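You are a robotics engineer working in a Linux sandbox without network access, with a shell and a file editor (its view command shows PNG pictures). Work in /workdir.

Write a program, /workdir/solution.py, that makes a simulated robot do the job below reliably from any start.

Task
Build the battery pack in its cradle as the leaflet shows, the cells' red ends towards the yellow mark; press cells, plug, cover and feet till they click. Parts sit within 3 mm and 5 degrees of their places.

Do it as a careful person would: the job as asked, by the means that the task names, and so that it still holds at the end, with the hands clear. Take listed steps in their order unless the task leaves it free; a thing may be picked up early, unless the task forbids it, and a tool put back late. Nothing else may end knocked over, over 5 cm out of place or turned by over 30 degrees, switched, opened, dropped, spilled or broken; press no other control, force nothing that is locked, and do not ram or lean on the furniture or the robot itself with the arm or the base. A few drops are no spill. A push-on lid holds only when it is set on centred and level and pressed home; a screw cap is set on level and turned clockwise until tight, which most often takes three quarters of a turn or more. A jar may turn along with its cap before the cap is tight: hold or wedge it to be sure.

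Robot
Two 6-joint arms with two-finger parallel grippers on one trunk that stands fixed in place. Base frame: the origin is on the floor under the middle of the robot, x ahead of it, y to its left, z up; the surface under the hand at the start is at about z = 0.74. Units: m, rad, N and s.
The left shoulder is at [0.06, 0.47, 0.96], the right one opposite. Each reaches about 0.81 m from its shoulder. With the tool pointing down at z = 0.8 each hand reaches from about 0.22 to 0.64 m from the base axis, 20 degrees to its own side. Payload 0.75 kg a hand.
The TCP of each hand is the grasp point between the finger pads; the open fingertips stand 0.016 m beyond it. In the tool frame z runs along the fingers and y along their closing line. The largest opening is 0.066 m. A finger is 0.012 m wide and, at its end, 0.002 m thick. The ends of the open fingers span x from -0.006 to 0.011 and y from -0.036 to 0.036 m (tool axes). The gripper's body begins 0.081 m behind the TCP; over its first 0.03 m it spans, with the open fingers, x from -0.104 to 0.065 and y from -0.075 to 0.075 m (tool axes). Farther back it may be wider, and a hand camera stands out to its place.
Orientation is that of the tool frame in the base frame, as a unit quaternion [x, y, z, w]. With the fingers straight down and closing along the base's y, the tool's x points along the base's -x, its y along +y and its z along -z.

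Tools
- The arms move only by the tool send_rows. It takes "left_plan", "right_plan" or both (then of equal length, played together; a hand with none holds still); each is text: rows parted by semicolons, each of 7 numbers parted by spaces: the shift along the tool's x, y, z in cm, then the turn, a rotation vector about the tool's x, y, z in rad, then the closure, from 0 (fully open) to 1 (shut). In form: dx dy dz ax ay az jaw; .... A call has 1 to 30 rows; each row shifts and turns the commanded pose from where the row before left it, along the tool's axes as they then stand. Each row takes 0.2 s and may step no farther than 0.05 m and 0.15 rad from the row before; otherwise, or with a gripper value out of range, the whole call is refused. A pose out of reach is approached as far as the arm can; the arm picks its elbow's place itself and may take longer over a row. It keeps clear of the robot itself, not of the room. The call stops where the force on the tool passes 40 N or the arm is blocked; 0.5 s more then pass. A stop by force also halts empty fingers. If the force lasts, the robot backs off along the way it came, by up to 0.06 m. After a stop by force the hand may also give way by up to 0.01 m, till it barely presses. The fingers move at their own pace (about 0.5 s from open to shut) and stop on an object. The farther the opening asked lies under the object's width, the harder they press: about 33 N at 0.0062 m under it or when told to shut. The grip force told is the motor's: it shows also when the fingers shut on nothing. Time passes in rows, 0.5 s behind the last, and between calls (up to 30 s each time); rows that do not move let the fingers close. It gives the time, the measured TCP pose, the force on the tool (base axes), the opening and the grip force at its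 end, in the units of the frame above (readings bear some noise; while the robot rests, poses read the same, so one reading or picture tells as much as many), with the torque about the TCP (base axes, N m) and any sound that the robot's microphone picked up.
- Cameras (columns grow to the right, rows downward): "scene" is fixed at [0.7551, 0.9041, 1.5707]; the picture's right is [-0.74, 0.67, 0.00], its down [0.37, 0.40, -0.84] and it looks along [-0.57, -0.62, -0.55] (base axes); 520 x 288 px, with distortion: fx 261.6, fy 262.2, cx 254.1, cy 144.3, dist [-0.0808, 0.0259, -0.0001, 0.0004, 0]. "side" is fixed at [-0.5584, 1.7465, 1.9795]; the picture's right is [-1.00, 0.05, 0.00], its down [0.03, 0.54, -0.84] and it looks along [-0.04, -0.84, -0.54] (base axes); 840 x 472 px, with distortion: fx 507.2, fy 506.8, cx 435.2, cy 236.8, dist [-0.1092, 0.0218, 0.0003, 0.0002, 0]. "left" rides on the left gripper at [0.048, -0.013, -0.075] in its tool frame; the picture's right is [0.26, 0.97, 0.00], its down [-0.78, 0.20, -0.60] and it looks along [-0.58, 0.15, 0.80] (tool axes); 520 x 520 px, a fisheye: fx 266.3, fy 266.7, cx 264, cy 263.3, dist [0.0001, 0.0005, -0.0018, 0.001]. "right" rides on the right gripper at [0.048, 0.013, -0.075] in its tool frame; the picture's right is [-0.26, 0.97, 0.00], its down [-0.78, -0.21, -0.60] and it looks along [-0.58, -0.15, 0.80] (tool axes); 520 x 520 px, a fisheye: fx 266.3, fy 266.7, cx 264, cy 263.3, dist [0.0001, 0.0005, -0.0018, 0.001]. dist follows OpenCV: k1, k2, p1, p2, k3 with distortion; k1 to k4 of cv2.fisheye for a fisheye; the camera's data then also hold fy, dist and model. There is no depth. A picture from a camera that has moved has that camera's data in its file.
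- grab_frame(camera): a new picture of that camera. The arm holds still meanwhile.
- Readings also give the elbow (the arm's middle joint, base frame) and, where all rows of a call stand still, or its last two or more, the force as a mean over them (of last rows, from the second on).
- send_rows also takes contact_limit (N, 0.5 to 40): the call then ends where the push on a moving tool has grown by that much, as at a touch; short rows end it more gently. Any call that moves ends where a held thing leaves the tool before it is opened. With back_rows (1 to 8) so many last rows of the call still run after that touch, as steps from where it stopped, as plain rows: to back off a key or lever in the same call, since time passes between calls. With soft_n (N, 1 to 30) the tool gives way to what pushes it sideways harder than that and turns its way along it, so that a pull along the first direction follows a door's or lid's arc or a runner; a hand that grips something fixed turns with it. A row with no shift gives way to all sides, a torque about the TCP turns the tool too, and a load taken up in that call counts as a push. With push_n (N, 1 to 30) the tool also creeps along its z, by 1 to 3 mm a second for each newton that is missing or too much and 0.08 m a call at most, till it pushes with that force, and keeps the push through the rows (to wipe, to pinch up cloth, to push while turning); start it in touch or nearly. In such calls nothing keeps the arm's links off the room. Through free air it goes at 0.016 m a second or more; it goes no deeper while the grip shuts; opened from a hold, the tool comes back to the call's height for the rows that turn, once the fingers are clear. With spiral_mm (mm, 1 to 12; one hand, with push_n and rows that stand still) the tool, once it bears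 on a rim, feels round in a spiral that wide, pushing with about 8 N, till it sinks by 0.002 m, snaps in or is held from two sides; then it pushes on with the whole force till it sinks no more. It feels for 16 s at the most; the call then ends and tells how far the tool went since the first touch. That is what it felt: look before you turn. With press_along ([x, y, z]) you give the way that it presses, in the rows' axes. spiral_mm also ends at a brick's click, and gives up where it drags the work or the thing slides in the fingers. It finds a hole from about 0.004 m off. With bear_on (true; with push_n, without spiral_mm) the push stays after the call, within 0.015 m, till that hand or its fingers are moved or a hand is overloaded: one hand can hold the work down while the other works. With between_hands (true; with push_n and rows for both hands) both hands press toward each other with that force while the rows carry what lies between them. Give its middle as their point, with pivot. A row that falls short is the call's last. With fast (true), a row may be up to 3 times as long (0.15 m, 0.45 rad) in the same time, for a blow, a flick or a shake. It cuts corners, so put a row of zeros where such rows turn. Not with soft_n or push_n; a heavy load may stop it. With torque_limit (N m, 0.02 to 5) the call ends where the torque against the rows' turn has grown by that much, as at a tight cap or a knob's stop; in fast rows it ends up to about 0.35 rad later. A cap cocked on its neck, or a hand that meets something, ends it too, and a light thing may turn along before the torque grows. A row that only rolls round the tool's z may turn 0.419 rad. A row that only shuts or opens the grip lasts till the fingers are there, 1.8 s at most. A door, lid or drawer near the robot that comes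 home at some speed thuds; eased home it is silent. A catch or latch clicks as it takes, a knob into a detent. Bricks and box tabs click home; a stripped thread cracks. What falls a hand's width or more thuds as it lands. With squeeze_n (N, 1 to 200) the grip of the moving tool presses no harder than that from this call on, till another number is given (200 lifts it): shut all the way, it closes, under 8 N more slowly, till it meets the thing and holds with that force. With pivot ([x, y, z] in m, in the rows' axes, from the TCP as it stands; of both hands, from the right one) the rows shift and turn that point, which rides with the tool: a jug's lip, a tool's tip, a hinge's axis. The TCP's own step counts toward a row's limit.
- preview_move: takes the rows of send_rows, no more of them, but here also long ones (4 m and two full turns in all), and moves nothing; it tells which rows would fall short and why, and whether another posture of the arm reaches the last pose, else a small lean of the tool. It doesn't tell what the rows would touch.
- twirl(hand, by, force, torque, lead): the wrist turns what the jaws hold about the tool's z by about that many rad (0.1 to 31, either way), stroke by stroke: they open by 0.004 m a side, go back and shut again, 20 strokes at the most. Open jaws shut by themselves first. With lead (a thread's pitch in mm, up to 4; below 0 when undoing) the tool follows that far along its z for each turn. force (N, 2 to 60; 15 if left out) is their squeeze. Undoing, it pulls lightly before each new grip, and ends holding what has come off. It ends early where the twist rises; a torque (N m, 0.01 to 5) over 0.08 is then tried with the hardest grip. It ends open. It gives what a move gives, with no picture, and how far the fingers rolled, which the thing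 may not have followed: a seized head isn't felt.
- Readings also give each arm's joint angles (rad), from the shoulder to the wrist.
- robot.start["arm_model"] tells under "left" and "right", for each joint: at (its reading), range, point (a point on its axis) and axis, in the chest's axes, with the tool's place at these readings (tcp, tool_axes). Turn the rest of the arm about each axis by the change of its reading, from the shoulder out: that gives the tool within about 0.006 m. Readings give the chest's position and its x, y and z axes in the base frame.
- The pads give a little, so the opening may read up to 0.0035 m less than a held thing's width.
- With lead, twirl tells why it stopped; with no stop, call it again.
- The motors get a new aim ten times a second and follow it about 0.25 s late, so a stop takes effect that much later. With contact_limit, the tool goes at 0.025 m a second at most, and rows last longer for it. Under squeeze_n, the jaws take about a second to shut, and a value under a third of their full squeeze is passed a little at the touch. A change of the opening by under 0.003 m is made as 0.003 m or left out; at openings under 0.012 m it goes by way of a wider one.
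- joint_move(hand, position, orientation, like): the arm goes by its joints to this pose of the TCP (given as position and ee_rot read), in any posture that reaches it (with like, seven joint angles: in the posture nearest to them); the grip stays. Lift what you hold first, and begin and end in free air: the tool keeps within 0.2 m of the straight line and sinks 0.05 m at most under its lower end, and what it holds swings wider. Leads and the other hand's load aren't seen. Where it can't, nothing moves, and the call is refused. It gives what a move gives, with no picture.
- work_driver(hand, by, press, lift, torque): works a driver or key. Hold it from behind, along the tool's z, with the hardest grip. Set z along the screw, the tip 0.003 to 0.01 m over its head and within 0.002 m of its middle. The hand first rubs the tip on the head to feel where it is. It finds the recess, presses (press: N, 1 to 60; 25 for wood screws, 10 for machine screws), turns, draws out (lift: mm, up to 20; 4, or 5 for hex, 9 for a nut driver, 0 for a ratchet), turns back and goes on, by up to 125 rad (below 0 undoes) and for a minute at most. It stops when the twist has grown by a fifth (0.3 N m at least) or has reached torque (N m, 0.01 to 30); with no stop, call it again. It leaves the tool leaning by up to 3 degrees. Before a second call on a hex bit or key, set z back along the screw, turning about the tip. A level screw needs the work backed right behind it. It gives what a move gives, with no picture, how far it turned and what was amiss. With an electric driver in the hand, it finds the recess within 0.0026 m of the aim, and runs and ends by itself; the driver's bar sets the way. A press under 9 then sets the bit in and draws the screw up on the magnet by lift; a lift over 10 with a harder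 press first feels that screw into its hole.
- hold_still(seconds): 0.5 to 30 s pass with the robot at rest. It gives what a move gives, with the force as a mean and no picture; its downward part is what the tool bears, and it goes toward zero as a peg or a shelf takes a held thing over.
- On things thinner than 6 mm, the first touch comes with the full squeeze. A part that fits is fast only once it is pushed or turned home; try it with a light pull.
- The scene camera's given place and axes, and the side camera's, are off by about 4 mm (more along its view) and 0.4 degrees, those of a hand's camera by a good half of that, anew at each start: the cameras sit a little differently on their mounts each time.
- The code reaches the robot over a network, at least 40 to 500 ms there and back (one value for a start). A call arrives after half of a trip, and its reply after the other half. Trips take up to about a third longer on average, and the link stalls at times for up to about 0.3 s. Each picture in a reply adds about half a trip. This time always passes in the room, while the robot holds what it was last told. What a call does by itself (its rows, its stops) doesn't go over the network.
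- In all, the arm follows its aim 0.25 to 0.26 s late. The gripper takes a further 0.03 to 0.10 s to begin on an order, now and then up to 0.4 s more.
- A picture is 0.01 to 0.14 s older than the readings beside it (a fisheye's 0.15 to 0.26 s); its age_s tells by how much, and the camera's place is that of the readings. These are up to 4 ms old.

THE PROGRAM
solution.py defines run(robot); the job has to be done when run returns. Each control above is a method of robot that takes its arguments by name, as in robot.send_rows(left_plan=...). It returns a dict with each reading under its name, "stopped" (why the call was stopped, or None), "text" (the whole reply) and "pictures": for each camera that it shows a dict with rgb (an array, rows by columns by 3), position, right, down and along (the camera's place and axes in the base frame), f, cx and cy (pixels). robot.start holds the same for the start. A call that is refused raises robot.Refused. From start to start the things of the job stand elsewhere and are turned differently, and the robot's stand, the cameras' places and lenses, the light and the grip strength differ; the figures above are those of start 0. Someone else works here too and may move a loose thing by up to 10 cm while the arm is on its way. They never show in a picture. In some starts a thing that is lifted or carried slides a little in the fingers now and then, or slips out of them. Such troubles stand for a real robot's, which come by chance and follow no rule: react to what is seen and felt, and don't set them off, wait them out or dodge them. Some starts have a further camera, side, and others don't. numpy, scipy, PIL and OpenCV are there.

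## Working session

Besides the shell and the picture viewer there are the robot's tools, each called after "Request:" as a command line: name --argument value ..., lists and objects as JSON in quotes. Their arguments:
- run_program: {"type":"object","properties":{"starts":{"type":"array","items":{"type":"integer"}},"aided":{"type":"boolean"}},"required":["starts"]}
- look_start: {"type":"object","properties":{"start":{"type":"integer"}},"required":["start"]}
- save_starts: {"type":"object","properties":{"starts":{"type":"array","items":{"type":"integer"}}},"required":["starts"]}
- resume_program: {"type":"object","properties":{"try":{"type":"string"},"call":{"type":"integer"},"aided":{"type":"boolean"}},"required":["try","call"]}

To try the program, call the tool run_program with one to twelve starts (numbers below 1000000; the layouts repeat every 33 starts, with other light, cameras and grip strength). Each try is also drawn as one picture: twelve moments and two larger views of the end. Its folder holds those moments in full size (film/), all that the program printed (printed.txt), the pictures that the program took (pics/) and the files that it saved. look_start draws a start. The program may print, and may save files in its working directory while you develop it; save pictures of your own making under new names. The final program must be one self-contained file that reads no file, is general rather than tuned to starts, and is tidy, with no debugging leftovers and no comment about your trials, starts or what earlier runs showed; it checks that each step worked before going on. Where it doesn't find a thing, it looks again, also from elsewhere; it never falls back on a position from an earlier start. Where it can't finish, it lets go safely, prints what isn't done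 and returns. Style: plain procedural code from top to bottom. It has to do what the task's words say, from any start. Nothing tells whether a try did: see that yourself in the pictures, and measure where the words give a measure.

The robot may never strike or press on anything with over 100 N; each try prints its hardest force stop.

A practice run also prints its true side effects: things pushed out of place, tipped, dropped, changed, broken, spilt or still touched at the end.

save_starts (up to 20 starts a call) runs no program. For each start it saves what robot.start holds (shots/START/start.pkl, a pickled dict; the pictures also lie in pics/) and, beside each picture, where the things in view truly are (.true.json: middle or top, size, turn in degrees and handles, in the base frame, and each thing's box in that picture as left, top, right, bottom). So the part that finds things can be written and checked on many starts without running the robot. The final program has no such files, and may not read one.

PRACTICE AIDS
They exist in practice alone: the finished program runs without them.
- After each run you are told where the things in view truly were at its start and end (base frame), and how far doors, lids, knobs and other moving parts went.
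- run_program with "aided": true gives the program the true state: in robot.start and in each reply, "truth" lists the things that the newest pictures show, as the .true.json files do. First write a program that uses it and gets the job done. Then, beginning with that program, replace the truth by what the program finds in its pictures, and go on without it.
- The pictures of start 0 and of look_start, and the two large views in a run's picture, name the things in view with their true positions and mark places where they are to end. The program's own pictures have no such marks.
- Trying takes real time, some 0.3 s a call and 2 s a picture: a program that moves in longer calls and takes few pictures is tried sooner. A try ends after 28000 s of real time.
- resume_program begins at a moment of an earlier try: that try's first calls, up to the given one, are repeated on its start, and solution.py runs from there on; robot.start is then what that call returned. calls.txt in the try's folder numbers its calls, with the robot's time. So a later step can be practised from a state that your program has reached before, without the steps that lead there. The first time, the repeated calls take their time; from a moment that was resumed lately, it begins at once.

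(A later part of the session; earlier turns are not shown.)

```bash
cd /workdir; cat src/a_base.py src/b_see.py
```

```text
"""Builds the battery pack: shell, six cells, board, plug, cover and two feet, in the leaflet's order.

The arms calibrate themselves on the cradle. Every part is then found in the hand cameras, measured
again in the fingers, brought over its seat, pressed home and checked in a last picture.
Poses are 4 x 4 matrices; lengths are in metres unless a name or comment says otherwise.
"""
import cv2
import numpy as np
from scipy.spatial.transform import Rotation

HANDS = ('left', 'right')
SIDE = {'left': 1, 'right': -1}
OTHER = {'left': 'right', 'right': 'left'}
MM = 0.001
DEG = np.pi / 180
TABLE = 0.74
WIDEST = 0.066

S = {}  # everything that the program knows; filled by run()


# ---------------------------------------------------------------- poses

def rx(a):
    return np.array([[1, 0, 0], [0, np.cos(a), -np.sin(a)], [0, np.sin(a), np.cos(a)]])


def ry(a):
    return np.array([[np.cos(a), 0, np.sin(a)], [0, 1, 0], [-np.sin(a), 0, np.cos(a)]])


def rz(a):
    return np.array([[np.cos(a), -np.sin(a), 0], [np.sin(a), np.cos(a), 0], [0, 0, 1]])


def rot(vector):
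    return cv2.Rodrigues(np.array(vector, float))[0]


def rotvec(R):
    return Rotation.from_matrix(R).as_rotvec()


def pose(R=np.eye(3), p=(0, 0, 0)):
    M = np.eye(4)
    M[:3, :3], M[:3, 3] = R, p
    return M


def shift(x=0.0, y=0.0, z=0.0):
    return pose(p=(x, y, z))


def inv(M):
    return pose(M[:3, :3].T, -M[:3, :3].T @ M[:3, 3])


def apply(M, points):
    return np.asarray(points, float) @ M[:3, :3].T + M[:3, 3]


def twist(x):
    return pose(rot(x[3:]), x[:3])


def untwist(M):
    return np.r_[M[:3, 3], rotvec(M[:3, :3])]


def yaw_of(M):
    return np.arctan2(M[1, 0], M[0, 0])


def wrap(a):
    return (a + np.pi) % (2 * np.pi) - np.pi


def unit(v):
    return v / (np.linalg.norm(v, axis=-1, keepdims=True) + 1e-12)


def orthonormal(R):
    u, _, v = np.linalg.svd(R)
    return u @ v


def lying(x, y, z, yaw):
    return pose(rz(yaw), (x, y, z))


# ---------------------------------------------------------------- the arms

DOWN = np.diag([-1.0, 1.0, -1.0])
FLANGE = ry(-np.pi / 2) @ DOWN
UPPER_ARM, ELBOW_BEND, FOREARM, HAND_LENGTH = 0.30585, 0.19595, 0.3, 0.1998
REACH = 0.602  # shoulder to wrist, with the elbow still a little bent
SHOULDER_STOP = 1.22
# Friction holds a joint while its aim leads it by something between these two angles.
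BAND = np.array([[-2.7, -46, -12, -2.7, -6, -3], [2.7, -5, 2.5, 2.7, 1, 3]]) * 1e-3
SAG = np.array([-0.08, -0.035])  # how these change for the shoulder, per m that the wrist is farther out than 0.5 m
STIFFNESS = np.array([80.0, 210.0, 260.0, 60.0, 80.0, 30.0])  # N m per rad


def shoulder(hand):
    return np.array([0.06, 0.47 * SIDE[hand], 0.96])


def forward(hand, q):
    """Tool pose and Jacobian at the six joint angles q."""
    base = shoulder(hand)
    A = rz(q[0])
    elbow = base + (A @ ry(q[1] + ELBOW_BEND))[:, 2] * UPPER_ARM
    B = A @ ry(q[1] + q[2] - np.pi / 2)
    wrist = elbow + B[:, 0] * FOREARM
    C = B @ rx(q[3])
    D = C @ ry(q[4])
    R = D @ rx(q[5]) @ FLANGE
    p = wrist + R[:, 2] * HAND_LENGTH
    axes = np.array([A[:, 2], A[:, 1], A[:, 1], B[:, 0], C[:, 1], D[:, 0]])
    arms = p - np.array([base, base, elbow, wrist, wrist, wrist])
    return pose(R, p), np.hstack([np.cross(axes, arms), axes]).T


def wrist_of(hand, poses):
    return poses[..., :3, 3] - poses[..., :3, 2] * HAND_LENGTH - shoulder(hand)


def joints(hand, M):
    """Joint angles for a tool pose, with the elbow up."""
    w = wrist_of(hand, M)
    bend = np.arccos(np.clip((w @ w - UPPER_ARM ** 2 - FOREARM ** 2) / (2 * UPPER_ARM * FOREARM), -1, 1))
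    lean = np.arctan2(np.hypot(w[0], w[1]), w[2])
    lean -= np.arctan2(FOREARM * np.sin(bend), UPPER_ARM + FOREARM * np.cos(bend))
    q = [np.arctan2(w[1], w[0]), lean - ELBOW_BEND, bend + ELBOW_BEND]
    W = (rz(q[0]) @ ry(q[1] + q[2] - np.pi / 2)).T @ M[:3, :3] @ FLANGE.T
    return np.array(q + [np.arctan2(W[1, 0], -W[2, 0]), np.arccos(np.clip(W[0, 0], -1, 1)),
                         np.arctan2(W[0, 1], W[0, 2])])


def read_pose(hand):
    reading = S['reading']
    return pose(Rotation.from_quat(reading[hand + '_ee_rot']).as_matrix(), reading[hand + '_position'])


def true_pose(hand, as_read):
    return forward(hand, joints(hand, as_read) + S['offsets'][hand])[0]


def tool(hand):
    """Where the tool truly is."""
    return true_pose(hand, read_pose(hand))


def opening(hand):
    return S['reading'][hand + '_gripper_width']


def slack(hand, poses):
    """How much farther out the wrist could go before the arm is stretched or the shoulder nears its stop."""
    x, y, z = np.moveaxis(wrist_of(hand, poses), -1, 0)
    lean = SHOULDER_STOP - 0.02 + ELBOW_BEND + S['offsets'][hand][1]
    drop = np.clip(UPPER_ARM * np.cos(lean) - z, 0, FOREARM)
    return np.minimum(np.sqrt(np.maximum(REACH ** 2 - z ** 2, 0.01)),
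                      UPPER_ARM * np.sin(lean) + np.sqrt(FOREARM ** 2 - drop ** 2)) - np.hypot(x, y)


def in_reach(hand, M):
    q = joints(hand, M)
    return slack(hand, M) > 0.017 and abs(q[3]) < 1.3 and 0.3 < q[4] < 2.1 and abs(q[5]) < 2.88 and q[2] < 2.6


def pulled_in(hand, M, margin=0.002):
    """The pose, drawn towards the shoulder as far as is needed to leave that much slack."""
    return shift(*unit(wrist_of(hand, M)[:2]) * min(slack(hand, M) - margin, 0)) @ M


def read_joints(hand):
    return joints(hand, read_pose(hand))


def send(paths, **options):
    """Plays the aims in paths (hand: list of poses); returns the last reply."""
    steps = {}
    for hand, path in paths.items():
        steps[hand] = []
        for aim in path:
            step = untwist(inv(S['aim'][hand]) @ aim)
            count = int(max(np.linalg.norm(step[:3]) / 0.049, np.linalg.norm(step[3:]) / 0.147)) + 1
            parts = [twist(step * i / count) for i in range(count + 1)]
            steps[hand] += [untwist(inv(a) @ b) for a, b in zip(parts, parts[1:])]
            S['aim'][hand] = aim
    count = max(len(rows) for rows in steps.values())
    heard = ''
    for first in range(0, count, 30):
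        plans = {}
        for hand, rows in steps.items():
            rows = (rows + [np.zeros(6)] * (count - len(rows)))[first:first + 30]
            plans[hand + '_plan'] = '; '.join(
                ' '.join('%.5f' % v for v in [*row[:3] * 100, *row[3:], 1 - S['jaw'][hand] / WIDEST]) for row in rows)
        reply = S['robot'].send_rows(**plans, **options)
        S['reading'].update(reply)
        S['clicks'] += sum(line.count('snap') + line.count('click') for line in reply['text'].split('\n') if line.startswith('heard'))
        if reply['stopped']:
            S['slipped'] |= 'left the tool' in reply['stopped']
            S['aim'].update({hand: read_pose(hand) for hand in paths})
            break
    return reply


def route(hand, start, end, pace):
    """Poses from start to end along a line, turning the way that the wrist's roll allows."""
    turn = joints(hand, end) - joints(hand, start)
    spin = Rotation.from_matrix(end[:3, :3] @ start[:3, :3].T).as_quat()
    spin = turn[0] - turn[5] + wrap(2 * np.arctan2(spin[2], spin[3]) - turn[0] + turn[5])
    tilt = rotvec(start[:3, :3].T @ rz(-spin) @ end[:3, :3])
    line = end[:3, 3] - start[:3, 3]
    count = int(max(np.linalg.norm(line) / pace, (abs(spin) + np.linalg.norm(tilt)) / 0.13)) + 1
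    margin = np.clip(min(slack(hand, start), slack(hand, end)), -0.001, 0.006)
    return [pulled_in(hand, pose(rz(spin * t) @ start[:3, :3] @ rot(tilt * t), start[:3, 3] + line * t), margin)
            for t in np.arange(1, count + 1) / count]


def band_at(hand, q):
    band = S['band'][hand].copy()
    band[:, 1] += SAG * (UPPER_ARM * np.sin(q[1] + ELBOW_BEND) + FOREARM * np.sin(q[1] + q[2]) - 0.5)
    return band


def aim_for(hand, q, lead):
    """The aim under which the joints come to rest at q; lead is 1 for a rising joint, -1 for a falling one."""
    low, high = band_at(hand, q)
    q = q + (low + high) / 2 + lead * (high - low) / 2
    q[1], q[2] = min(q[1], SHOULDER_STOP - 0.008), max(q[2], ELBOW_BEND + 0.1)
    return forward(hand, q)[0]


def aims(hand, targets, pace):
    """The aims that bring the tool through the true poses in targets, with friction allowed for."""
    now, here = read_joints(hand), tool(hand)
    low, high = band_at(hand, now)
    lead = np.clip((2 * (joints(hand, S['aim'][hand]) - now) - low - high) / (high - low), -1, 1)
    path = []
    for target in targets:
        for M in route(hand, here, target, pace):
            goal = joints(hand, M) - S['offsets'][hand]
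            before, lead = lead, np.clip(lead + (goal - now) / 0.0015, -1, 1)
            if abs(lead[1] - before[1]) > 0.7:
                path.append(aim_for(hand, now, lead))
            path.append(aim_for(hand, goal, lead))
            now, here = goal, M
    S['goal'][hand] = now, lead
    return path + path[-1:]


def learn_friction(hand):
    """Shifts the friction band by part of what the last move in free air has missed."""
    goal, lead = S['goal'][hand]
    miss = np.clip(goal - read_joints(hand), -0.015, 0.015)
    band = S['band'][hand] + 0.45 * miss
    band[:, 1] += 0.35 * miss[1] * lead[1] * np.array([-1, 1])
    S['band'][hand] = np.clip(band, BAND - 0.03, BAND + 0.03)
    S['band'][hand][0, 1] = min(S['band'][hand][0, 1], S['band'][hand][1, 1] - 0.02)


def move(hand, *targets, pace=0.035, free=True):
    """Moves the tool through the poses; tells whether it was not stopped. Free means that it should touch nothing."""
    if send({hand: aims(hand, targets, pace)})['stopped']:
        return False
    if free and np.linalg.norm((forward(hand, S['goal'][hand][0])[0] - read_pose(hand))[:3, 3]) > 0.022:
        anchor(hand)
        return not send({hand: aims(hand, targets[-1:], pace)})['stopped']
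    if free:
        learn_friction(hand)
    return True


def move_both(targets):
    if not send({hand: aims(hand, targets[hand], 0.035) for hand in HANDS})['stopped']:
        for hand in HANDS:
            learn_friction(hand)


def push(hand, force, rows=4, sink=0.0):
    """Bears on what lies under the tool with a force (base axes), rising over some rows."""
    q = read_joints(hand)
    J = forward(hand, q + S['offsets'][hand])[1]
    way = np.linalg.solve(J, np.r_[unit(np.array(force, float)), 0, 0, 0])
    load = J[:3].T @ force / STIFFNESS + way * sink
    path = [aim_for(hand, q + load * i / rows, np.tanh(way * 2)) for i in range(1, rows + 1)]
    return send({hand: path + path[-1:]})


def feel_round(hand):
    """Bears down and feels round in a spiral, till what the tool holds sinks in."""
    down = S['aim'][hand][:3, :3].T @ [0, 0, -1]
    send({hand: [S['aim'][hand]] * 2}, push_n=10, spiral_mm=3, press_along=down.tolist())
    anchor(hand)


def relax(hand):
    """Takes the load off the joints without moving them."""
    return send({hand: [aim_for(hand, read_joints(hand), np.zeros(6))]})


def set_jaw(hand, width, **options):
    S['jaw'][hand] = float(np.clip(width, 0, WIDEST))
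    return send({hand: [S['aim'][hand]] * 2}, **options)


def anchor(hand):
    """Gives the arm a known aim that holds it where it stands; an arm that falls short or seeks drops its aim."""
    M = aim_for(hand, read_joints(hand), np.zeros(6))
    try:
        S['reading'].update(S['robot'].joint_move(hand=hand, position=M[:3, 3].tolist(),
                                                  orientation=Rotation.from_matrix(M[:3, :3]).as_quat().tolist()))
        S['aim'][hand] = M
    except S['robot'].Refused:
        S['aim'][hand] = read_pose(hand)


# ---------------------------------------------------------------- pictures

MOUNT = {hand: pose(orthonormal([[0.2563 * s, -0.7757, -0.5766], [0.9666, 0.2057 * s, 0.1529 * s], [0, -0.5966, 0.8026]]),
                    (0.0475, -0.0125 * s, -0.0746)) for hand, s in SIDE.items()}
# Corners of a hull around one open finger, in the tool frame (mm).
FINGER_HULL = MM * np.array([[9, 32.5, 16.8], [0, 32.2, 15.4], [-22, 35, -60], [-22, 38, -80], [12.5, 64, -22],
                             [13, 95, -42], [16, 95, -62], [18, 38, -80]])


def pixels(lens, points):
    """Fisheye projection of points in the camera frame."""
    r = np.hypot(points[..., 0], points[..., 1]) + 1e-12
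    angle = np.arctan2(r, points[..., 2])
    k, t = lens['dist'], angle * angle
    scale = angle * (1 + t * (k[0] + t * (k[1] + t * (k[2] + t * k[3])))) / r
    return np.stack([lens['cx'] + lens['f'] * scale * points[..., 0],
                     lens['cy'] + lens['fy'] * scale * points[..., 1]], -1)


def sample(image, at):
    flat = at.reshape(-1, 2).astype(np.float32)
    count = len(flat)
    flat = np.vstack([flat, np.zeros((1024 - count % 1024, 2), np.float32)]).reshape(-1, 1024, 2)
    values = cv2.remap(image, flat, None, cv2.INTER_LINEAR)
    return values.reshape(flat.shape[0] * 1024, -1)[:count].reshape(at.shape[:-1] + image.shape[2:])


def mount(hand):
    """The camera's pose in the tool frame."""
    return MOUNT[hand] @ twist(S['mount'][hand])


def eye(picture):
    """The camera's true pose when it took the picture."""
    return true_pose(picture['hand'], picture['tool']) @ mount(picture['hand'])


def free_view(picture):
    """Mask of the pixels that show neither the gripper nor the black rim."""
    height, width = picture['rgb'].shape[:2]
    v, u = np.mgrid[:height, :width]
    u, v = (u - picture['cx']) / picture['f'], (v - picture['cy']) / picture['fy']
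    rays = np.dstack([u, v, np.hypot(u, v) / np.tan(np.hypot(u, v) + 1e-9)]) @ mount(picture['hand'])[:3, :3].T
    free = ((np.hypot(u, v) < 1.1) & (unit(rays)[..., 2] > 0.02)).astype(np.uint8)
    mix = np.linspace(0, 1, 12)[:, None, None, None]
    for side in (1, -1):
        hull = (FINGER_HULL - [0, (WIDEST - picture['opening']) / 2, 0]) * [1, side, 1]
        points = apply(inv(mount(picture['hand'])), (hull[:, None] * mix + hull[None] * (1 - mix)).reshape(-1, 3))
        flat = cv2.convexHull((points[:, :2] / np.maximum(points[:, 2:], 0.002)).astype(np.float32))[:, 0]
        rim = unit(np.c_[flat, np.ones(len(flat))])
        rim = (rim[:, None] * (1 - mix[:, 0, 0]) + np.roll(rim, -1, 0)[:, None] * mix[:, 0, 0]).reshape(-1, 3)
        cv2.fillPoly(free, [np.int32(np.round(pixels(picture, rim)))], 0)
    return cv2.erode(free, np.ones((5, 5), np.uint8), borderValue=0).astype(np.float32)


def prepare(hand, raw, width):
    picture = {key: raw[key] for key in ('rgb', 'f', 'fy', 'cx', 'cy', 'dist')}
    camera = pose(orthonormal(np.stack([raw['right'], raw['down'], raw['along']], 1)), raw['position'])
    picture.update(hand=hand, tool=camera @ inv(MOUNT[hand]), opening=width)
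    picture['smooth'] = cv2.GaussianBlur(raw['rgb'].astype(np.float32), (0, 0), 0.7)
    picture['free'] = free_view(picture)
    return picture


def look(hand):
    return prepare(hand, S['robot'].grab_frame(camera=hand)['pictures'][hand], opening(hand))


def bench_grey(picture):
    """The colour that the bare bench has, or would have, at each pixel."""
    camera = eye(picture)
    places = plane(np.clip(camera[:2, 3], (0.42, -0.45), (0.5, 0.15)), (0.2, 0.3), TABLE, 6 * MM)
    at = pixels(picture, apply(inv(camera), places.reshape(-1, 3)))
    at = at[sample(picture['free'], at) > 0.99]
    colour = np.log(sample(picture['smooth'], at) + 4)
    level = colour.mean(1)
    tint = colour - level[:, None]
    grey = (np.abs(tint).max(1) < 0.2) & (level > np.log(55))
    if grey.sum() < 50:
        return np.full(3, 140.0)
    terms = lambda u, v: np.stack([1 + 0 * u, u, v, u * u, u * v, v * v], -1)
    A = terms(*(at / 260 - 1).T)
    field, own_tint = np.r_[np.percentile(level[grey], 40), np.zeros(5)], np.median(tint[grey], 0)
    for tolerance in (0.2, 0.15, 0.12, 0.1):
        bare = (np.abs(level - A @ field) < tolerance) & (np.abs(tint - own_tint).max(1) < tolerance / 3)
        if bare.sum() > 20:
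            field = np.linalg.solve(A[bare].T @ A[bare] + np.diag([0, 3, 3, 8, 8, 8]), A[bare].T @ level[bare])
            own_tint = np.median(tint[bare], 0)
    v, u = np.mgrid[:picture['rgb'].shape[0], :picture['rgb'].shape[1]] / 260 - 1
    return np.exp((terms(u, v) @ field)[..., None] + own_tint)


def layers(picture):
    """For each colour that matters, how surely each pixel has it; level is the log of its brightness."""
    if 'layers' not in picture:
        r, g, b = np.moveaxis(np.log((picture['smooth'] + 4) / bench_grey(picture)), -1, 0).astype(np.float32)
        level = (r + g + b) / 3
        ramp = lambda value, low, high: np.clip((value - low) / (high - low), 0, 1)
        tint = np.maximum(np.abs(r - g), np.abs(b - g))
        picture['layers'] = {
            'green': ramp(np.minimum(g - r, g - b + 0.1), 0.15, 0.35) * ramp(g, -1.5, -1.1),
            'red': ramp(r - g, 0.45, 0.7) * ramp(r, -1.0, -0.7),
            'yellow': ramp(g - b, 0.35, 0.55) * ramp(r - g, -0.08, 0) * ramp(r - g, 0.55, 0.4) * ramp(r, -0.6, -0.4),
            'blue': ramp(np.minimum(b - r, b - g + 0.2), 0.25, 0.45) * ramp(b, -0.9, -0.6),
            'dark': ramp(level, -0.55, -0.8) * ramp(tint, 0.45, 0.3),
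            'cream': ramp(r, 0.06, 0.2) * ramp(r - g, 0.3, 0.2),
            'gold': ramp(g - b, 0.06, 0.25) * ramp(r, -0.25, 0) * ramp(r - g, 0.4, 0.3) * ramp(r - g, -0.08, -0.02),
            'plain': ramp(tint, 0.13, 0.08) * ramp(level, 0.2, 0.13) * ramp(level, -0.55, -0.4),
            'floor': ramp(r - b, 0.25, 0.4) * ramp(r - g, 0.12, 0.2) * ramp(r - g, 0.8, 0.65),
            'strange': np.maximum.reduce([ramp(tint, 0.12, 0.2), ramp(level, 0.18, 0.25), ramp(level, -0.9, -1.2)]),
            'level': np.clip(level, -0.5, 0.2)}
    return picture['layers']


def plane(middle, half, z, step):
    """A grid of points at height z, with columns along x."""
    x, y = np.meshgrid(*(np.arange(c - h, c + h + 1e-9, step) for c, h in zip(middle, half)))
    return np.dstack([x, y, z + 0 * x]).astype(np.float32)


def evidence(pictures, places, names, taken=()):
    """The named layers at the places, the nearest views counting most, and where anything was seen.

    What the things taken cover in a picture is left out."""
    total, sums = 1e-9, dict.fromkeys(names, 0)
    for picture in pictures:
        points = apply(inv(eye(picture)), places)
        at = pixels(picture, points).astype(np.float32)
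        free = cv2.remap(picture['free'] * ~covered(picture, taken), at, None, cv2.INTER_LINEAR) > 0.99
        weight = free / (10 * np.linalg.norm(points, axis=-1)) ** 6
        total = total + weight
        for name in names:
            sums[name] = sums[name] + weight * cv2.remap(layers(picture)[name], at, None, cv2.INTER_LINEAR)
    return {name: (value / total).astype(np.float32) for name, value in sums.items()}, total > 1e-6


# ---------------------------------------------------------------- fitting outlines
# An outline is an array with one row for each edge point: place, direction of the edge, a direction
# that points out of the thing, and the mix of red, green and blue that is higher inside than outside.

BRIGHT = np.ones(3) / 3
DARK = -BRIGHT
YELLOW = np.array([0.5, 0.5, -1])
GREEN = np.array([-0.6, 1, -0.4])
RED = np.array([1, -0.6, -0.4])
BLUE = np.array([-0.8, -0.2, 1])
EITHER = np.zeros(3)  # stands for brighter or darker


def edge(a, b, outward, colour, step=3.0, margin=1.0):
    """Edge points from a to b, both in mm."""
    a, b = np.array(a, float), np.array(b, float)
    length = np.linalg.norm(b - a)
    t = np.linspace(margin / length, 1 - margin / length, max(2, int(length / step)))[:, None]
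    return np.hstack([(a + (b - a) * t) * MM, np.tile(np.r_[(b - a) / length, outward, colour], (len(t), 1))])


def rectangle(x0, x1, y0, y1, z, colour, step=3.0, margin=1.0):
    return np.vstack([edge((x0, y0, z), (x1, y0, z), (0, -1, 0), colour, step, margin),
                      edge((x0, y1, z), (x1, y1, z), (0, 1, 0), colour, step, margin),
                      edge((x0, y0, z), (x0, y1, z), (-1, 0, 0), colour, step, margin),
                      edge((x1, y0, z), (x1, y1, z), (1, 0, 0), colour, step, margin)])


def box_outline(low, high, viewer, colour, step=3.0, inner=False):
    """The silhouette of a box (mm) as seen from viewer (m); with inner, its other visible edges too."""
    corners = np.array([low, high], float)
    facing = np.array([viewer / MM < corners[0], viewer / MM > corners[1]])
    edges = []
    for along, i, j in ((0, 1, 2), (1, 0, 2), (2, 0, 1)):
        for si, sj in ((0, 0), (0, 1), (1, 0), (1, 1)):
            if facing[si, i] != facing[sj, j] or inner and facing[si, i]:
                ends, outward = corners.copy(), np.zeros(3)
                ends[:, i], ends[:, j] = corners[si, i], corners[sj, j]
                outward[[i, j]] = 2 * si - 1, 2 * sj - 1
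                edges.append(edge(ends[0], ends[1], outward, colour, step, 0.6))
    return np.vstack(edges) if edges else np.zeros((0, 12))


def hidden(points, viewer, boxes):
    """Which points lie behind one of the boxes, each given as (pose, low corner, high corner)."""
    behind = np.zeros(len(points), bool)
    for frame, low, high in boxes:
        origin = apply(inv(frame), viewer)
        rays = apply(inv(frame), points) - origin + 1e-12
        near, far = np.sort([(np.array(low) - origin) / rays, (np.array(high) - origin) / rays], 0)
        behind |= near.max(1) < np.minimum(far.min(1), 0.995)
    return behind


def find_edges(picture, M, outline, radius):
    """For each outline point the best edge within radius pixels: place, normal, strength, in view."""
    P = outline[:, :3]
    at = pixels(picture, apply(M, P))
    along = unit(pixels(picture, apply(M, P + outline[:, 3:6] * 1e-4)) - at)
    normal = along[:, ::-1] * [1, -1]
    normal *= np.sign(((pixels(picture, apply(M, P + outline[:, 6:9] * 1e-4)) - at) * normal).sum(1))[:, None]
    steps = np.arange(-radius - 1, radius + 1.01, 0.5)
    comb = (at[:, None, None] + steps[:, None, None] * normal[:, None, None]
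            + np.array([-1.3, 0, 1.3])[:, None] * along[:, None, None])
    either = ~outline[:, 9:].any(1, keepdims=True)
    profile = (sample(picture['smooth'], comb).mean(2) * (outline[:, 9:] + either * BRIGHT)[:, None]).sum(2)
    free = sample(picture['free'], comb[:, :, 1]) > 0.99
    slope = (profile[:, :-2] - profile[:, 2:]) * (free[:, :-2] & free[:, 2:])
    slope = np.where(either, np.abs(slope), slope)
    peaks = slope[:, 1:-1] * ((slope[:, 1:-1] >= slope[:, :-2]) & (slope[:, 1:-1] >= slope[:, 2:]))
    best = (peaks * (1 - 0.5 * (steps[2:-2] / radius) ** 2)).argmax(1)
    rows = np.arange(len(P))
    a, b, c = (slope[rows, best + i] for i in range(3))
    offset = steps[best + 2] + 0.25 * np.clip((a - c) / (a - 2 * b + c - 1e-6), -1, 1)
    middle = len(steps) // 2
    return at + offset[:, None] * normal, normal, peaks[rows, best], free[:, middle - 2:middle + 3].all(1)


def fit(pictures, shape, start, spread, boxes=(), radii=(7, 5, 3, 2, 2), least=3.0):
    """Fits shape (viewer -> outline) near the pose start; spread is the prior's deviation in start's axes.

    Gives the pose, the information that the pictures hold on it, the number of edge points
    that agree, and their share of those in view."""
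    prior = np.diag(1 / np.square(spread))
    X, info, count, in_view = start, np.zeros((6, 6)), 0, 0
    for radius in radii:
        views = []
        for picture in pictures:
            camera = eye(picture)
            outline = shape(apply(inv(X), camera[:3, 3]))
            outline = outline[~hidden(apply(X, outline[:, :3]), camera[:3, 3], boxes)]
            if len(outline) > 5:
                views.append((picture, inv(camera), outline[:, :3], *find_edges(picture, inv(camera) @ X, outline, radius)))
        for _ in range(3):
            info, pull, count, in_view = np.zeros((6, 6)), np.zeros(6), 0, 0
            for picture, to_camera, P, found, normal, strength, free in views:
                M = to_camera @ X
                points = apply(M, P)
                at = pixels(picture, points)
                miss = ((at - found) * normal).sum(1)
                slope = np.stack([((pixels(picture, points + d * 1e-5) - at) * normal).sum(1) for d in M[:3, :3].T], 1) / 1e-5
                J = np.hstack([slope, np.cross(P, slope)])
                trust = free * np.clip(strength / least - 1, 0, 1)
                weight = trust / (1 + (miss / (0.3 * radius)) ** 2) ** 2 / (0.45 * radius) ** 2
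                info, pull = info + J.T @ (J * weight[:, None]), pull + J.T @ (weight * miss)
                count, in_view = count + int(((trust > 0) & (np.abs(miss) < 1)).sum()), in_view + free.sum()
            X = X @ twist(-np.linalg.solve(info + prior, pull + prior @ untwist(inv(start) @ X)))
    return {'pose': X, 'info': info, 'count': count, 'share': count / max(in_view, 1)}


def scan(picture, shape, start, reach, turn, boxes=()):
    """The pose on the plane of start, within reach and turn of it, where the outline meets most edges."""
    camera = eye(picture)
    outline = shape(apply(inv(start), camera[:3, 3]))
    outline = outline[~hidden(apply(start, outline[:, :3]), camera[:3, 3], boxes)]
    outline = outline[::max(1, len(outline) // 70)]
    if len(outline) < 6:
        return start
    blurred = cv2.GaussianBlur(picture['smooth'], (0, 0), 1.5)
    slopes = [cv2.Sobel(blurred, -1, dx, 1 - dx) / 8 * picture['free'][..., None] for dx in (1, 0)]
    step = max(3.0 * np.linalg.norm(camera[:3, 3] - start[:3, 3]) / picture['f'], reach / 14)
    grid = np.arange(-int(reach / step), int(reach / step) + 1) * step
    shifts = np.stack(np.meshgrid(grid, grid, [0]), -1).reshape(-1, 3)
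    turns = int(turn * np.abs(outline[:, :2]).max() / step / 1.5) + 1
    best = (-1, start)
    for angle in np.linspace(-turn, turn, 2 * turns + 1):
        X = start @ pose(rz(angle))
        M = inv(camera) @ X
        points = apply(M, outline[:, :3])
        at = pixels(picture, points)
        normal = unit(pixels(picture, apply(M, outline[:, :3] + outline[:, 3:6] * 1e-4)) - at)[:, ::-1] * [1, -1]
        normal *= np.sign(((pixels(picture, apply(M, outline[:, :3] + outline[:, 6:9] * 1e-4)) - at) * normal).sum(1))[:, None]
        moved = pixels(picture, (points + (shifts @ M[:3, :3].T)[:, None]).astype(np.float32))
        drop = -sum((sample(slopes[i], moved) * (outline[:, 9:] * normal[:, i:i + 1])).sum(2) for i in (0, 1))
        score = np.sqrt(np.clip(drop, 0, 12)).sum(1)
        if score.max() > best[0]:
            best = (score.max(), X @ shift(*shifts[score.argmax()]))
    return best[1]
```

```bash
cd /workdir; cat src/f_plan.py src/z_run.py
```

```text
# ---------------------------------------------------------------- planning grasps

TIP = MM * np.array([[8.7, 0, 16.8], [0, 0, 15.4]])  # the corners of a fingertip


# Points on the hand's body, on the camera's stalk, on the bracket opposite to it and on the wrist.
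BODY = MM * np.array([(x, y, z) for x in (-40, -20, 0, 20, 40) for y in np.linspace(-75, 75, 9) for z in (-78, -111)]
                     + [(x, y, z) for x in (50, 66) for y in (-26, -9, 9, 26) for z in (-64, -90)]
                     + [(x, y, z) for x, z in ((-60, -88), (-82, -81), (-104, -84), (-122, -115), (-100, -150)) for y in (-30, -10, 10, 30)]
                     + [(x, y, z) for x in (-40, 0, 40) for y in (-40, 0, 40) for z in (-160, -200, -235)])


def finger_points(width):
    """Points on the fingers at that opening, in the tool frame."""
    fingers = []
    for back in (0, 2, 4, 7, 10, 14, 19, 25, 32, 40, 50, 60):
        near, far, out = 8.7 + 0.1 * back, -0.29 * back, 2 + 0.78 * back
        rim = np.array([(far, 0), (far, 2 + 0.1 * back), (near - 8, out), (near, out), (near, 0), (far, 0)])
        fingers += [(*(a + (b - a) * t), 16.3 - back) for a, b in zip(rim, rim[1:]) for t in (0, 0.33, 0.67)]
    fingers = MM * np.array(fingers) + [0, width / 2, 0]
    return np.vstack([fingers, fingers * [1, -1, 1]])


def grasp(turn, pitch, along, lowest, softness=1.0):
    """The tool in a thing's frame: turned about z and leaning between its fingers by these degrees,
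    its tips so many mm along the thing and their lowest corner at that height. With a small softness (m),
    it is that corner which lies there, rather than the tips' middle."""
    R = rz(turn * DEG) @ ry(pitch * DEG) @ DOWN
    tip = TIP @ R.T
    middle = np.average(tip, 0, np.exp(-tip[:, 2] / softness))
    return pose(R, np.array([along, 0, lowest]) * MM - [*middle[:2], tip[:, 2].min()])


def grasps(turns, pitches, alongs, lowest, softness=1.0):
    return [grasp(turn, pitch, along, lowest, softness) for turn in turns for pitch in pitches for along in alongs]


PITCHES = range(-42, 37, 6)
GRASPS = {
    'shell': grasps((0, 180), PITCHES, range(-75, 76, 15), 1.5),
    'cover': grasps((0, 180), PITCHES, range(-75, 76, 15), 4),
    'cell': grasps((0, 180), PITCHES, (-10, -5, 0, 5, 10), -3.5),
    'board': grasps((0, 180), PITCHES, (-30, -15, 0, 15, 30), 13),
    'plug': [pose(ry(a * DEG) @ rz(turn * DEG) @ DOWN) @ shift(-0.004, 0, -0.012) for a in range(-180, 180, 6) for turn in (0, 180)]
    + [pose(ry(a * DEG) @ rz(np.pi / 2)) @ G for a in (0, 90, 180, 270) for G in grasps((0, 180), PITCHES, (0,), -3)],
    'foot': grasps((0, 180, 90, 270), PITCHES, (0,), 7),
}
GRASPS = {kind: np.array(poses) for kind, poses in GRASPS.items()}
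SIZE = {'shell': (238, 58, 18), 'cover': (220, 58, 16), 'cell': (65, 18, 18), 'board': (124, 2, 18), 'plug': (16, 40, 20),
        'foot': (24, 14, 12)}
LEEWAY = 0.011  # by how much the fingers open beyond a thing to take it


def thickness(kind, G):
    """How thick the thing is between the fingers, for a grasp G."""
    return SIZE[kind][np.abs(G[:3, 1]).argmax()] * MM


def widened(heights, size):
    return cv2.dilate(heights, cv2.getStructuringElement(cv2.MORPH_ELLIPSE, (size, size)))


def terrain(*but):
    """The height map, widened a little and a lot."""
    heights = height_map(*but)
    return [widened(heights, size) for size in (3, 9, 25)]


def sinking(heights, poses, points):
    """For each pose, how deep the lowest of its points lies under the map."""
    moved = (points @ poses[:, :3, :3].transpose(0, 2, 1) + poses[:, None, :3, 3] - MAP[0, 0]).astype(np.float32)
    u, v = (np.clip(moved[..., i] / MM + 0.5, 0, heights.shape[1 - i] - 1).astype(int) for i in (0, 1))
    return (heights[v, u] - moved[..., 2]).max(1)


def reach_cost(hand, poses):
    """Infinite for poses out of reach; grows with the tool's lean, a flat view and towards the arm's limits."""
    wrist, room = wrist_of(hand, poses), slack(hand, poses)
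    distance = np.linalg.norm(wrist, axis=1)
    heading = np.arctan2(wrist[:, 1], wrist[:, 0])
    dip = np.arctan2(-wrist[:, 2], np.hypot(wrist[:, 0], wrist[:, 1])) + np.arccos(np.clip(distance / (UPPER_ARM + FOREARM), 0, 1))
    forearm = np.stack([np.cos(heading) * np.cos(dip), np.sin(heading) * np.cos(dip), -np.sin(dip)], 1)
    local = np.einsum('nij,ni->nj', poses[:, :3, :3], forearm)
    roll = np.abs(np.arctan2(local[:, 1], -local[:, 0]))
    lean = np.arccos(np.clip(-poses[:, 2, 2], -1, 1))
    cost = 0.6 * (lean / (30 * DEG)) ** 2 + np.clip((0.016 - room) / 0.009, 0, None) ** 2 + np.clip((roll - 2.5) / 0.3, 0, None) ** 2
    cost += np.clip((np.arccos(-poses[:, 2, :3] @ MOUNT[hand][:3, 2]) - 45 * DEG) / (16 * DEG), 0, None) ** 2
    good = (room > 0.003) & (distance > 0.24) & (local[:, 2] < 0.88) & (roll < 2.8) & (lean < 50 * DEG)
    doubtful = good & (poses[:, 0, 3] < TRUNK[0] + 0.24)
    body = BODY @ poses[doubtful][:, :3:2, :3].transpose(0, 2, 1) + poses[doubtful][:, None, :3:2, 3]
    good[doubtful] = ~(body < TRUNK).all(2).any(1)
    return np.where(good, cost, np.inf)


def touch_cost(maps, poses, width):
    """Grows with how near the gripper, at that opening, comes to anything."""
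    fingers = finger_points(min(width, WIDEST))
    deep = lambda heights, points, margin, most: np.clip((sinking(heights, poses, points) + margin) / MM, 0, most)
    return (0.8 * deep(maps[0], fingers, 0, 15) + 0.15 * deep(maps[1], fingers, 0, 15)
            + 0.4 * deep(maps[1], BODY, 0.004, 30) + 0.08 * deep(maps[2], BODY, 0.015, 30))


def variants(kind, X, rolls, either_way):
    """The poses that stand for the same place."""
    if kind == 'cell':
        return [X @ pose(rx(roll * DEG)) for roll in rolls]
    return [X, X @ pose(rz(np.pi))] if either_way and kind in ('cover', 'board', 'foot') else [X]


def stand_costs(hand, kind, places, maps, leeway):
    """For each grasp, the least cost of holding the thing at one of the places, and which place that is."""
    G = GRASPS[kind]
    poses = (np.array(places)[:, None] @ G).reshape(-1, 4, 4)
    cost = reach_cost(hand, poses)
    widths = np.tile([thickness(kind, g) for g in G], len(places)) if maps else []
    for width in np.unique(widths):
        chosen = np.isfinite(cost) & (widths == width)
        if chosen.any():
            cost[chosen] += touch_cost(maps, poses[chosen], width + leeway)
    cost = cost.reshape(len(places), -1)
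    return cost.min(0), cost.argmin(0)


PICK_ROLLS = (0, -12, 12, -24, 24, -32, 32, -38, 38, -44, 44)
SEAT_ROLLS = (0, -7, 7, -14, 14, -21, 21)


def pick_costs(kind, X, maps):
    """For each hand: the cost of each grasp on a thing at X, and the thing's pose that goes with it."""
    tips = (GRASPS[kind] @ [*TIP.mean(0), 1])[:, 0]
    off_centre = (tips / (0.022 if kind == 'cell' else 0.045)) ** 2
    picks, places = {}, np.array(variants(kind, X, PICK_ROLLS, False))
    if kind == 'cell':  # the bench stops the lower finger early; the upper one rolls the cell towards it
        places = np.array([shift(*X[:3, 1] * -0.006 * np.sin(roll * DEG)) @ V for roll, V in zip(PICK_ROLLS, places)])
    for hand in HANDS:
        cost, which = stand_costs(hand, kind, places, maps, LEEWAY)
        picks[hand] = cost + off_centre, places[which]
    for hand, failed in S['failed']:
        alike = np.abs(picks[hand][1] @ GRASPS[kind] - failed) @ [0.02, 0.02, 0.02, 1] < 0.015
        picks[hand][0][alike.all(1)] += 3
    return picks


def put_costs(kind, places, maps, weight=1.0):
    costs = {hand: stand_costs(hand, kind, places, maps, 0.003) for hand in HANDS}
    return {hand: (weight * cost, np.array(places)[which]) for hand, (cost, which) in costs.items()}


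def best_move(kind, picks, puts):
    """The cheapest way to take a thing from one place to the other with one grasp."""
    hand = min(HANDS, key=lambda hand: (picks[hand][0] + puts[hand][0]).min())
    total = picks[hand][0] + puts[hand][0]
    i = total.argmin()
    return {'cost': total[i], 'hand': hand, 'grasp': GRASPS[kind][i], 'from': picks[hand][1][i], 'to': puts[hand][1][i]}


def resting(kind, X, x, y, yaw):
    """The pose of a thing that lies like X, at that spot on the bench."""
    R = rz(yaw - yaw_of(X @ pose(rz(np.pi / 2)))) @ X[:3, :3] if kind == 'plug' else rz(yaw)
    low = 0.009 if kind == 'cell' else -(corners(SOLIDS[kind][0]) @ R.T)[:, 2].min()
    return pose(R, (x, y, TABLE + low))


def free_places(kind, heights):
    """Some hundred places on the bare bench with room for the thing and the fingers: (x, y, yaw, room) each."""
    room = cv2.distanceTransform(np.uint8(S['bare'] & (heights < MM)), cv2.DIST_L2, 3) * MM
    length, width = np.array(SIZE[kind][1::-1] if kind == 'plug' else SIZE[kind][:2]) * MM
    spots = MAP[::15, ::15].reshape(-1, 3)
    spots = spots[(np.hypot(spots[:, 0] - 0.06, np.abs(spots[:, 1]) - 0.47) < 0.66) & (room[::15, ::15].ravel() > 0.03)]
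    places = []
    for yaw in np.arange(0, 360, 15) * DEG:
        spine = np.linspace(-1, 1, 9)[:, None] * (length - width) / 2 * rz(yaw + np.pi / 2 * (kind == 'plug'))[:2, 0]
        least = sample(room, (spots[:, None, :2] + spine - MAP[0, 0, :2]) / MM).min(1) - width / 2
        places += [(x, y, yaw, margin) for (x, y, _), margin in zip(spots, least) if margin > (0.012 if width > 0.05 else 0.022)]
    return np.random.default_rng(len(S['failed'])).permutation(places)[:700]


def plug_turns(kind, X):
    """The turns about its length that bring a plug one quarter nearer to standing."""
    angle = np.arctan2(X[2, 0], X[2, 2])
    if kind != 'plug' or abs(angle) < 45 * DEG:
        return []
    return [np.sign(angle) * np.pi / 2] if abs(angle) < 135 * DEG else [np.pi / 2, -np.pi / 2]


def onward_cost(kind, rest, seat_puts, maps):
    """What it costs to bring a thing on from the bench."""
    picks = pick_costs(kind, rest, maps)
    costs = [picks[hand][0][(rest @ pose(ry(turn)) @ GRASPS[kind])[:, 2, 2] < -np.cos(56 * DEG)].min()
             for turn in plug_turns(kind, rest) for hand in HANDS]
    return min(costs) + 10 if costs else best_move(kind, picks, seat_puts)['cost']


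def plan_detour(thing, picks, seat_puts, maps, turn):
    """The cheapest move to a spot on the bench, from where the thing goes on; a plug is turned on the way."""
    kind, X = thing['kind'], thing['pose'] @ pose(ry(turn))

    def judge(rest, room, maps):
        places = variants(kind, rest, (0, -12, 12, -24, 24), False)
        if turn:  # set down on its edge, a plug falls the last bit by itself
            places = [resting(kind, rest @ pose(ry(-0.2 * turn)), *rest[:2, 3], yaw_of(rest @ pose(rz(np.pi / 2))))]
        first = best_move(kind, picks, put_costs(kind, places, maps))
        then = min(onward_cost(kind, rest, seat_puts, maps), 40) if np.isfinite(first['cost']) else 0
        way = np.linalg.norm(rest[:2, 3] - X[:2, 3]) + 0.5 * np.linalg.norm(rest[:2, 3] - S['cradle'][:2, 3])
        return dict(first, cost=first['cost'] + then + 2 * way + 0.03 / room, rest=rest, room=room, spot=True)

    rough = [judge(resting(kind, X, x, y, yaw), room, None) for x, y, yaw, room in free_places(kind, maps[0])]
    fine = [judge(plan['rest'], plan['room'], maps) for plan in sorted(rough, key=lambda plan: plan['cost'])[:25]]
    return min(fine, key=lambda plan: plan['cost'], default={'cost': np.inf})


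def plan_seating(things, seats, park=False):
    """The best next move that brings one of the things towards one of the seats, or off the cradle."""
    kind = things[0]['kind']
    maps = terrain()
    puts = [put_costs(kind, variants(kind, seat, SEAT_ROLLS, True), maps, 1.5) for seat in seats]
    plans, starts = [], []
    for thing in things:
        picks = pick_costs(kind, thing['pose'], terrain(thing))
        starts.append((min(picks[hand][0].min() for hand in HANDS), thing, picks))
        plans += [dict(best_move(kind, picks, put), thing=thing, seat=i, spot=False) for i, put in enumerate(puts) if not park]
    ease = [min(put[hand][0].min() for hand in HANDS) for put in puts]
    best = min(plans, key=lambda plan: plan['cost'] - ease[plan['seat']], default={'cost': np.inf, 'seat': 0, 'spot': False})
    if best['cost'] - ease[best['seat']] > 5:
        _, thing, picks = min(starts, key=lambda start: start[0])
        for turn in plug_turns(kind, thing['pose']) + [0.0]:
            if turn or best['cost'] > 12 or not best['spot']:
                detour = plan_detour(thing, picks, puts[best['seat']], terrain(thing), turn)
                if detour['cost'] + 2 < best['cost']:
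                    best = dict(detour, thing=thing, seat=best['seat'])
    return best


def cheapest(options, maps, width):
    """Of the poses for each hand, the hand and pose that cost least, with that cost."""
    best = (np.inf, None, None)
    for hand, poses in options.items():
        if len(poses):
            cost = reach_cost(hand, np.array(poses)) + touch_cost(maps, np.array(poses), width)
            best = min(best, (cost.min(), hand, poses[cost.argmin()]), key=lambda option: option[0])
    return best


# ---------------------------------------------------------------- the seats, in the shell's frame

FAR_ROW = [shift(x, 0.0145, 0.0127) for x in (-0.07, 0, 0.07)]
NEAR_ROW = [shift(x, -0.0145, 0.0127) for x in (-0.07, 0, 0.07)]
BOARD_SEAT = shift(z=0.003)
PLUG_SEAT = shift(0.1195, 0, 0.0135)
COVER_SEAT = shift(z=0.008)
FOOT_SEATS = [COVER_SEAT @ shift(x, 0, 0.0162) for x in (-0.078, 0.078)]
SHELL_SEAT = shift(-0.009)  # in the cradle's frame


def in_the_way(thing):
    """Whether a loose thing lies where the shell has to go."""
    line = apply(inv(S['cradle']) @ thing['pose'], np.linspace(-1, 1, 9)[:, None] * [SOLIDS[thing['kind']][0][1] * MM, 0, 0])
    return (np.abs(line[:, :2]) < (0.135, 0.05)).all(1).any()


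# ---------------------------------------------------------------- the job

def begin(robot):
    S.clear()
    S.update(robot=robot, reading=dict(robot.start), sightings={}, failed=[], clicks=0, slipped=False, goal={}, marks={})
    for key in ('offsets', 'mount'):
        S[key] = {hand: np.zeros(6) for hand in HANDS}
    S['let go at'] = {}
    S['aim'] = {hand: read_pose(hand) for hand in HANDS}
    S['band'] = {hand: BAND.copy() for hand in HANDS}
    S['jaw'] = {hand: WIDEST for hand in HANDS}
    for hand in HANDS:
        anchor(hand)


def get_ready():
    """Calibrates the arms and finds the things; tells whether the cradle was found."""
    pictures = overview()
    if not find_cradle(pictures):
        return False
    S['things'] = [{'kind': 'cradle', 'pose': S['cradle'], 'placed': True}]
    survey(pictures)
    return True


def clear_cradle():
    """Parks the cells that lie on the cradle, and those that the pack would put out of reach."""
    far = lambda cell: min(np.linalg.norm((cell['pose'][:3, 3] - shoulder(hand))[:2]) for hand in HANDS) > 0.69
    for _ in range(10):
        cells = [cell for cell in known('cell', False) if in_the_way(cell)] or [cell for cell in known('cell', False) if far(cell)]
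        if not cells:
            return True
        plan = plan_seating(cells, [seat_frame('shell') @ SHELL_SEAT @ FAR_ROW[1]], park=True)
        if np.isfinite(plan['cost']) and take(plan):
            set_down(plan)
    return False


def install(kind, seats):
    """Brings things of that kind into all the seats; tells whether that has worked."""
    seats, searches = list(seats), 0
    for _ in range(2 * len(seats) + 10):
        if missing(kind) and (searches < 3 or not known(kind, False)):
            searches += 1
            search_closely(kind)
        seats = [seat for seat in seats if not fill_from_near(kind, seat)]
        if not seats:
            return True
        if not known(kind, False) or kind == 'plug' and not inspect(known(kind)[0]):
            look_around()
            continue
        loose = known(kind, False)
        plan = plan_seating([thing for thing in loose if in_the_way(thing)] or loose, [seat_frame(kind) @ seat for seat in seats])
        if not np.isfinite(plan['cost']):
            look_around()
        elif take(plan):
            if plan['spot']:
                set_down(plan)
            elif put_in(plan, seats[plan['seat']]):
                seats.pop(plan['seat'])
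        if not seats:
            return True
    return False


def run(robot):
    begin(robot)
    if not get_ready():
        print('Nothing is done: the cradle was not found.')
        return
    clear_cradle()
    for kind, seats in (('shell', [SHELL_SEAT]), ('cell', FAR_ROW), ('cell', NEAR_ROW), ('board', [BOARD_SEAT]),
                        ('plug', [PLUG_SEAT]), ('cover', [COVER_SEAT]), ('foot', FOOT_SEATS)):
        if not install(kind, seats):
            print('Not done: the', kind, 'and what comes after it.')
            break
    for hand in HANDS:
        go_to_rest(hand)
```

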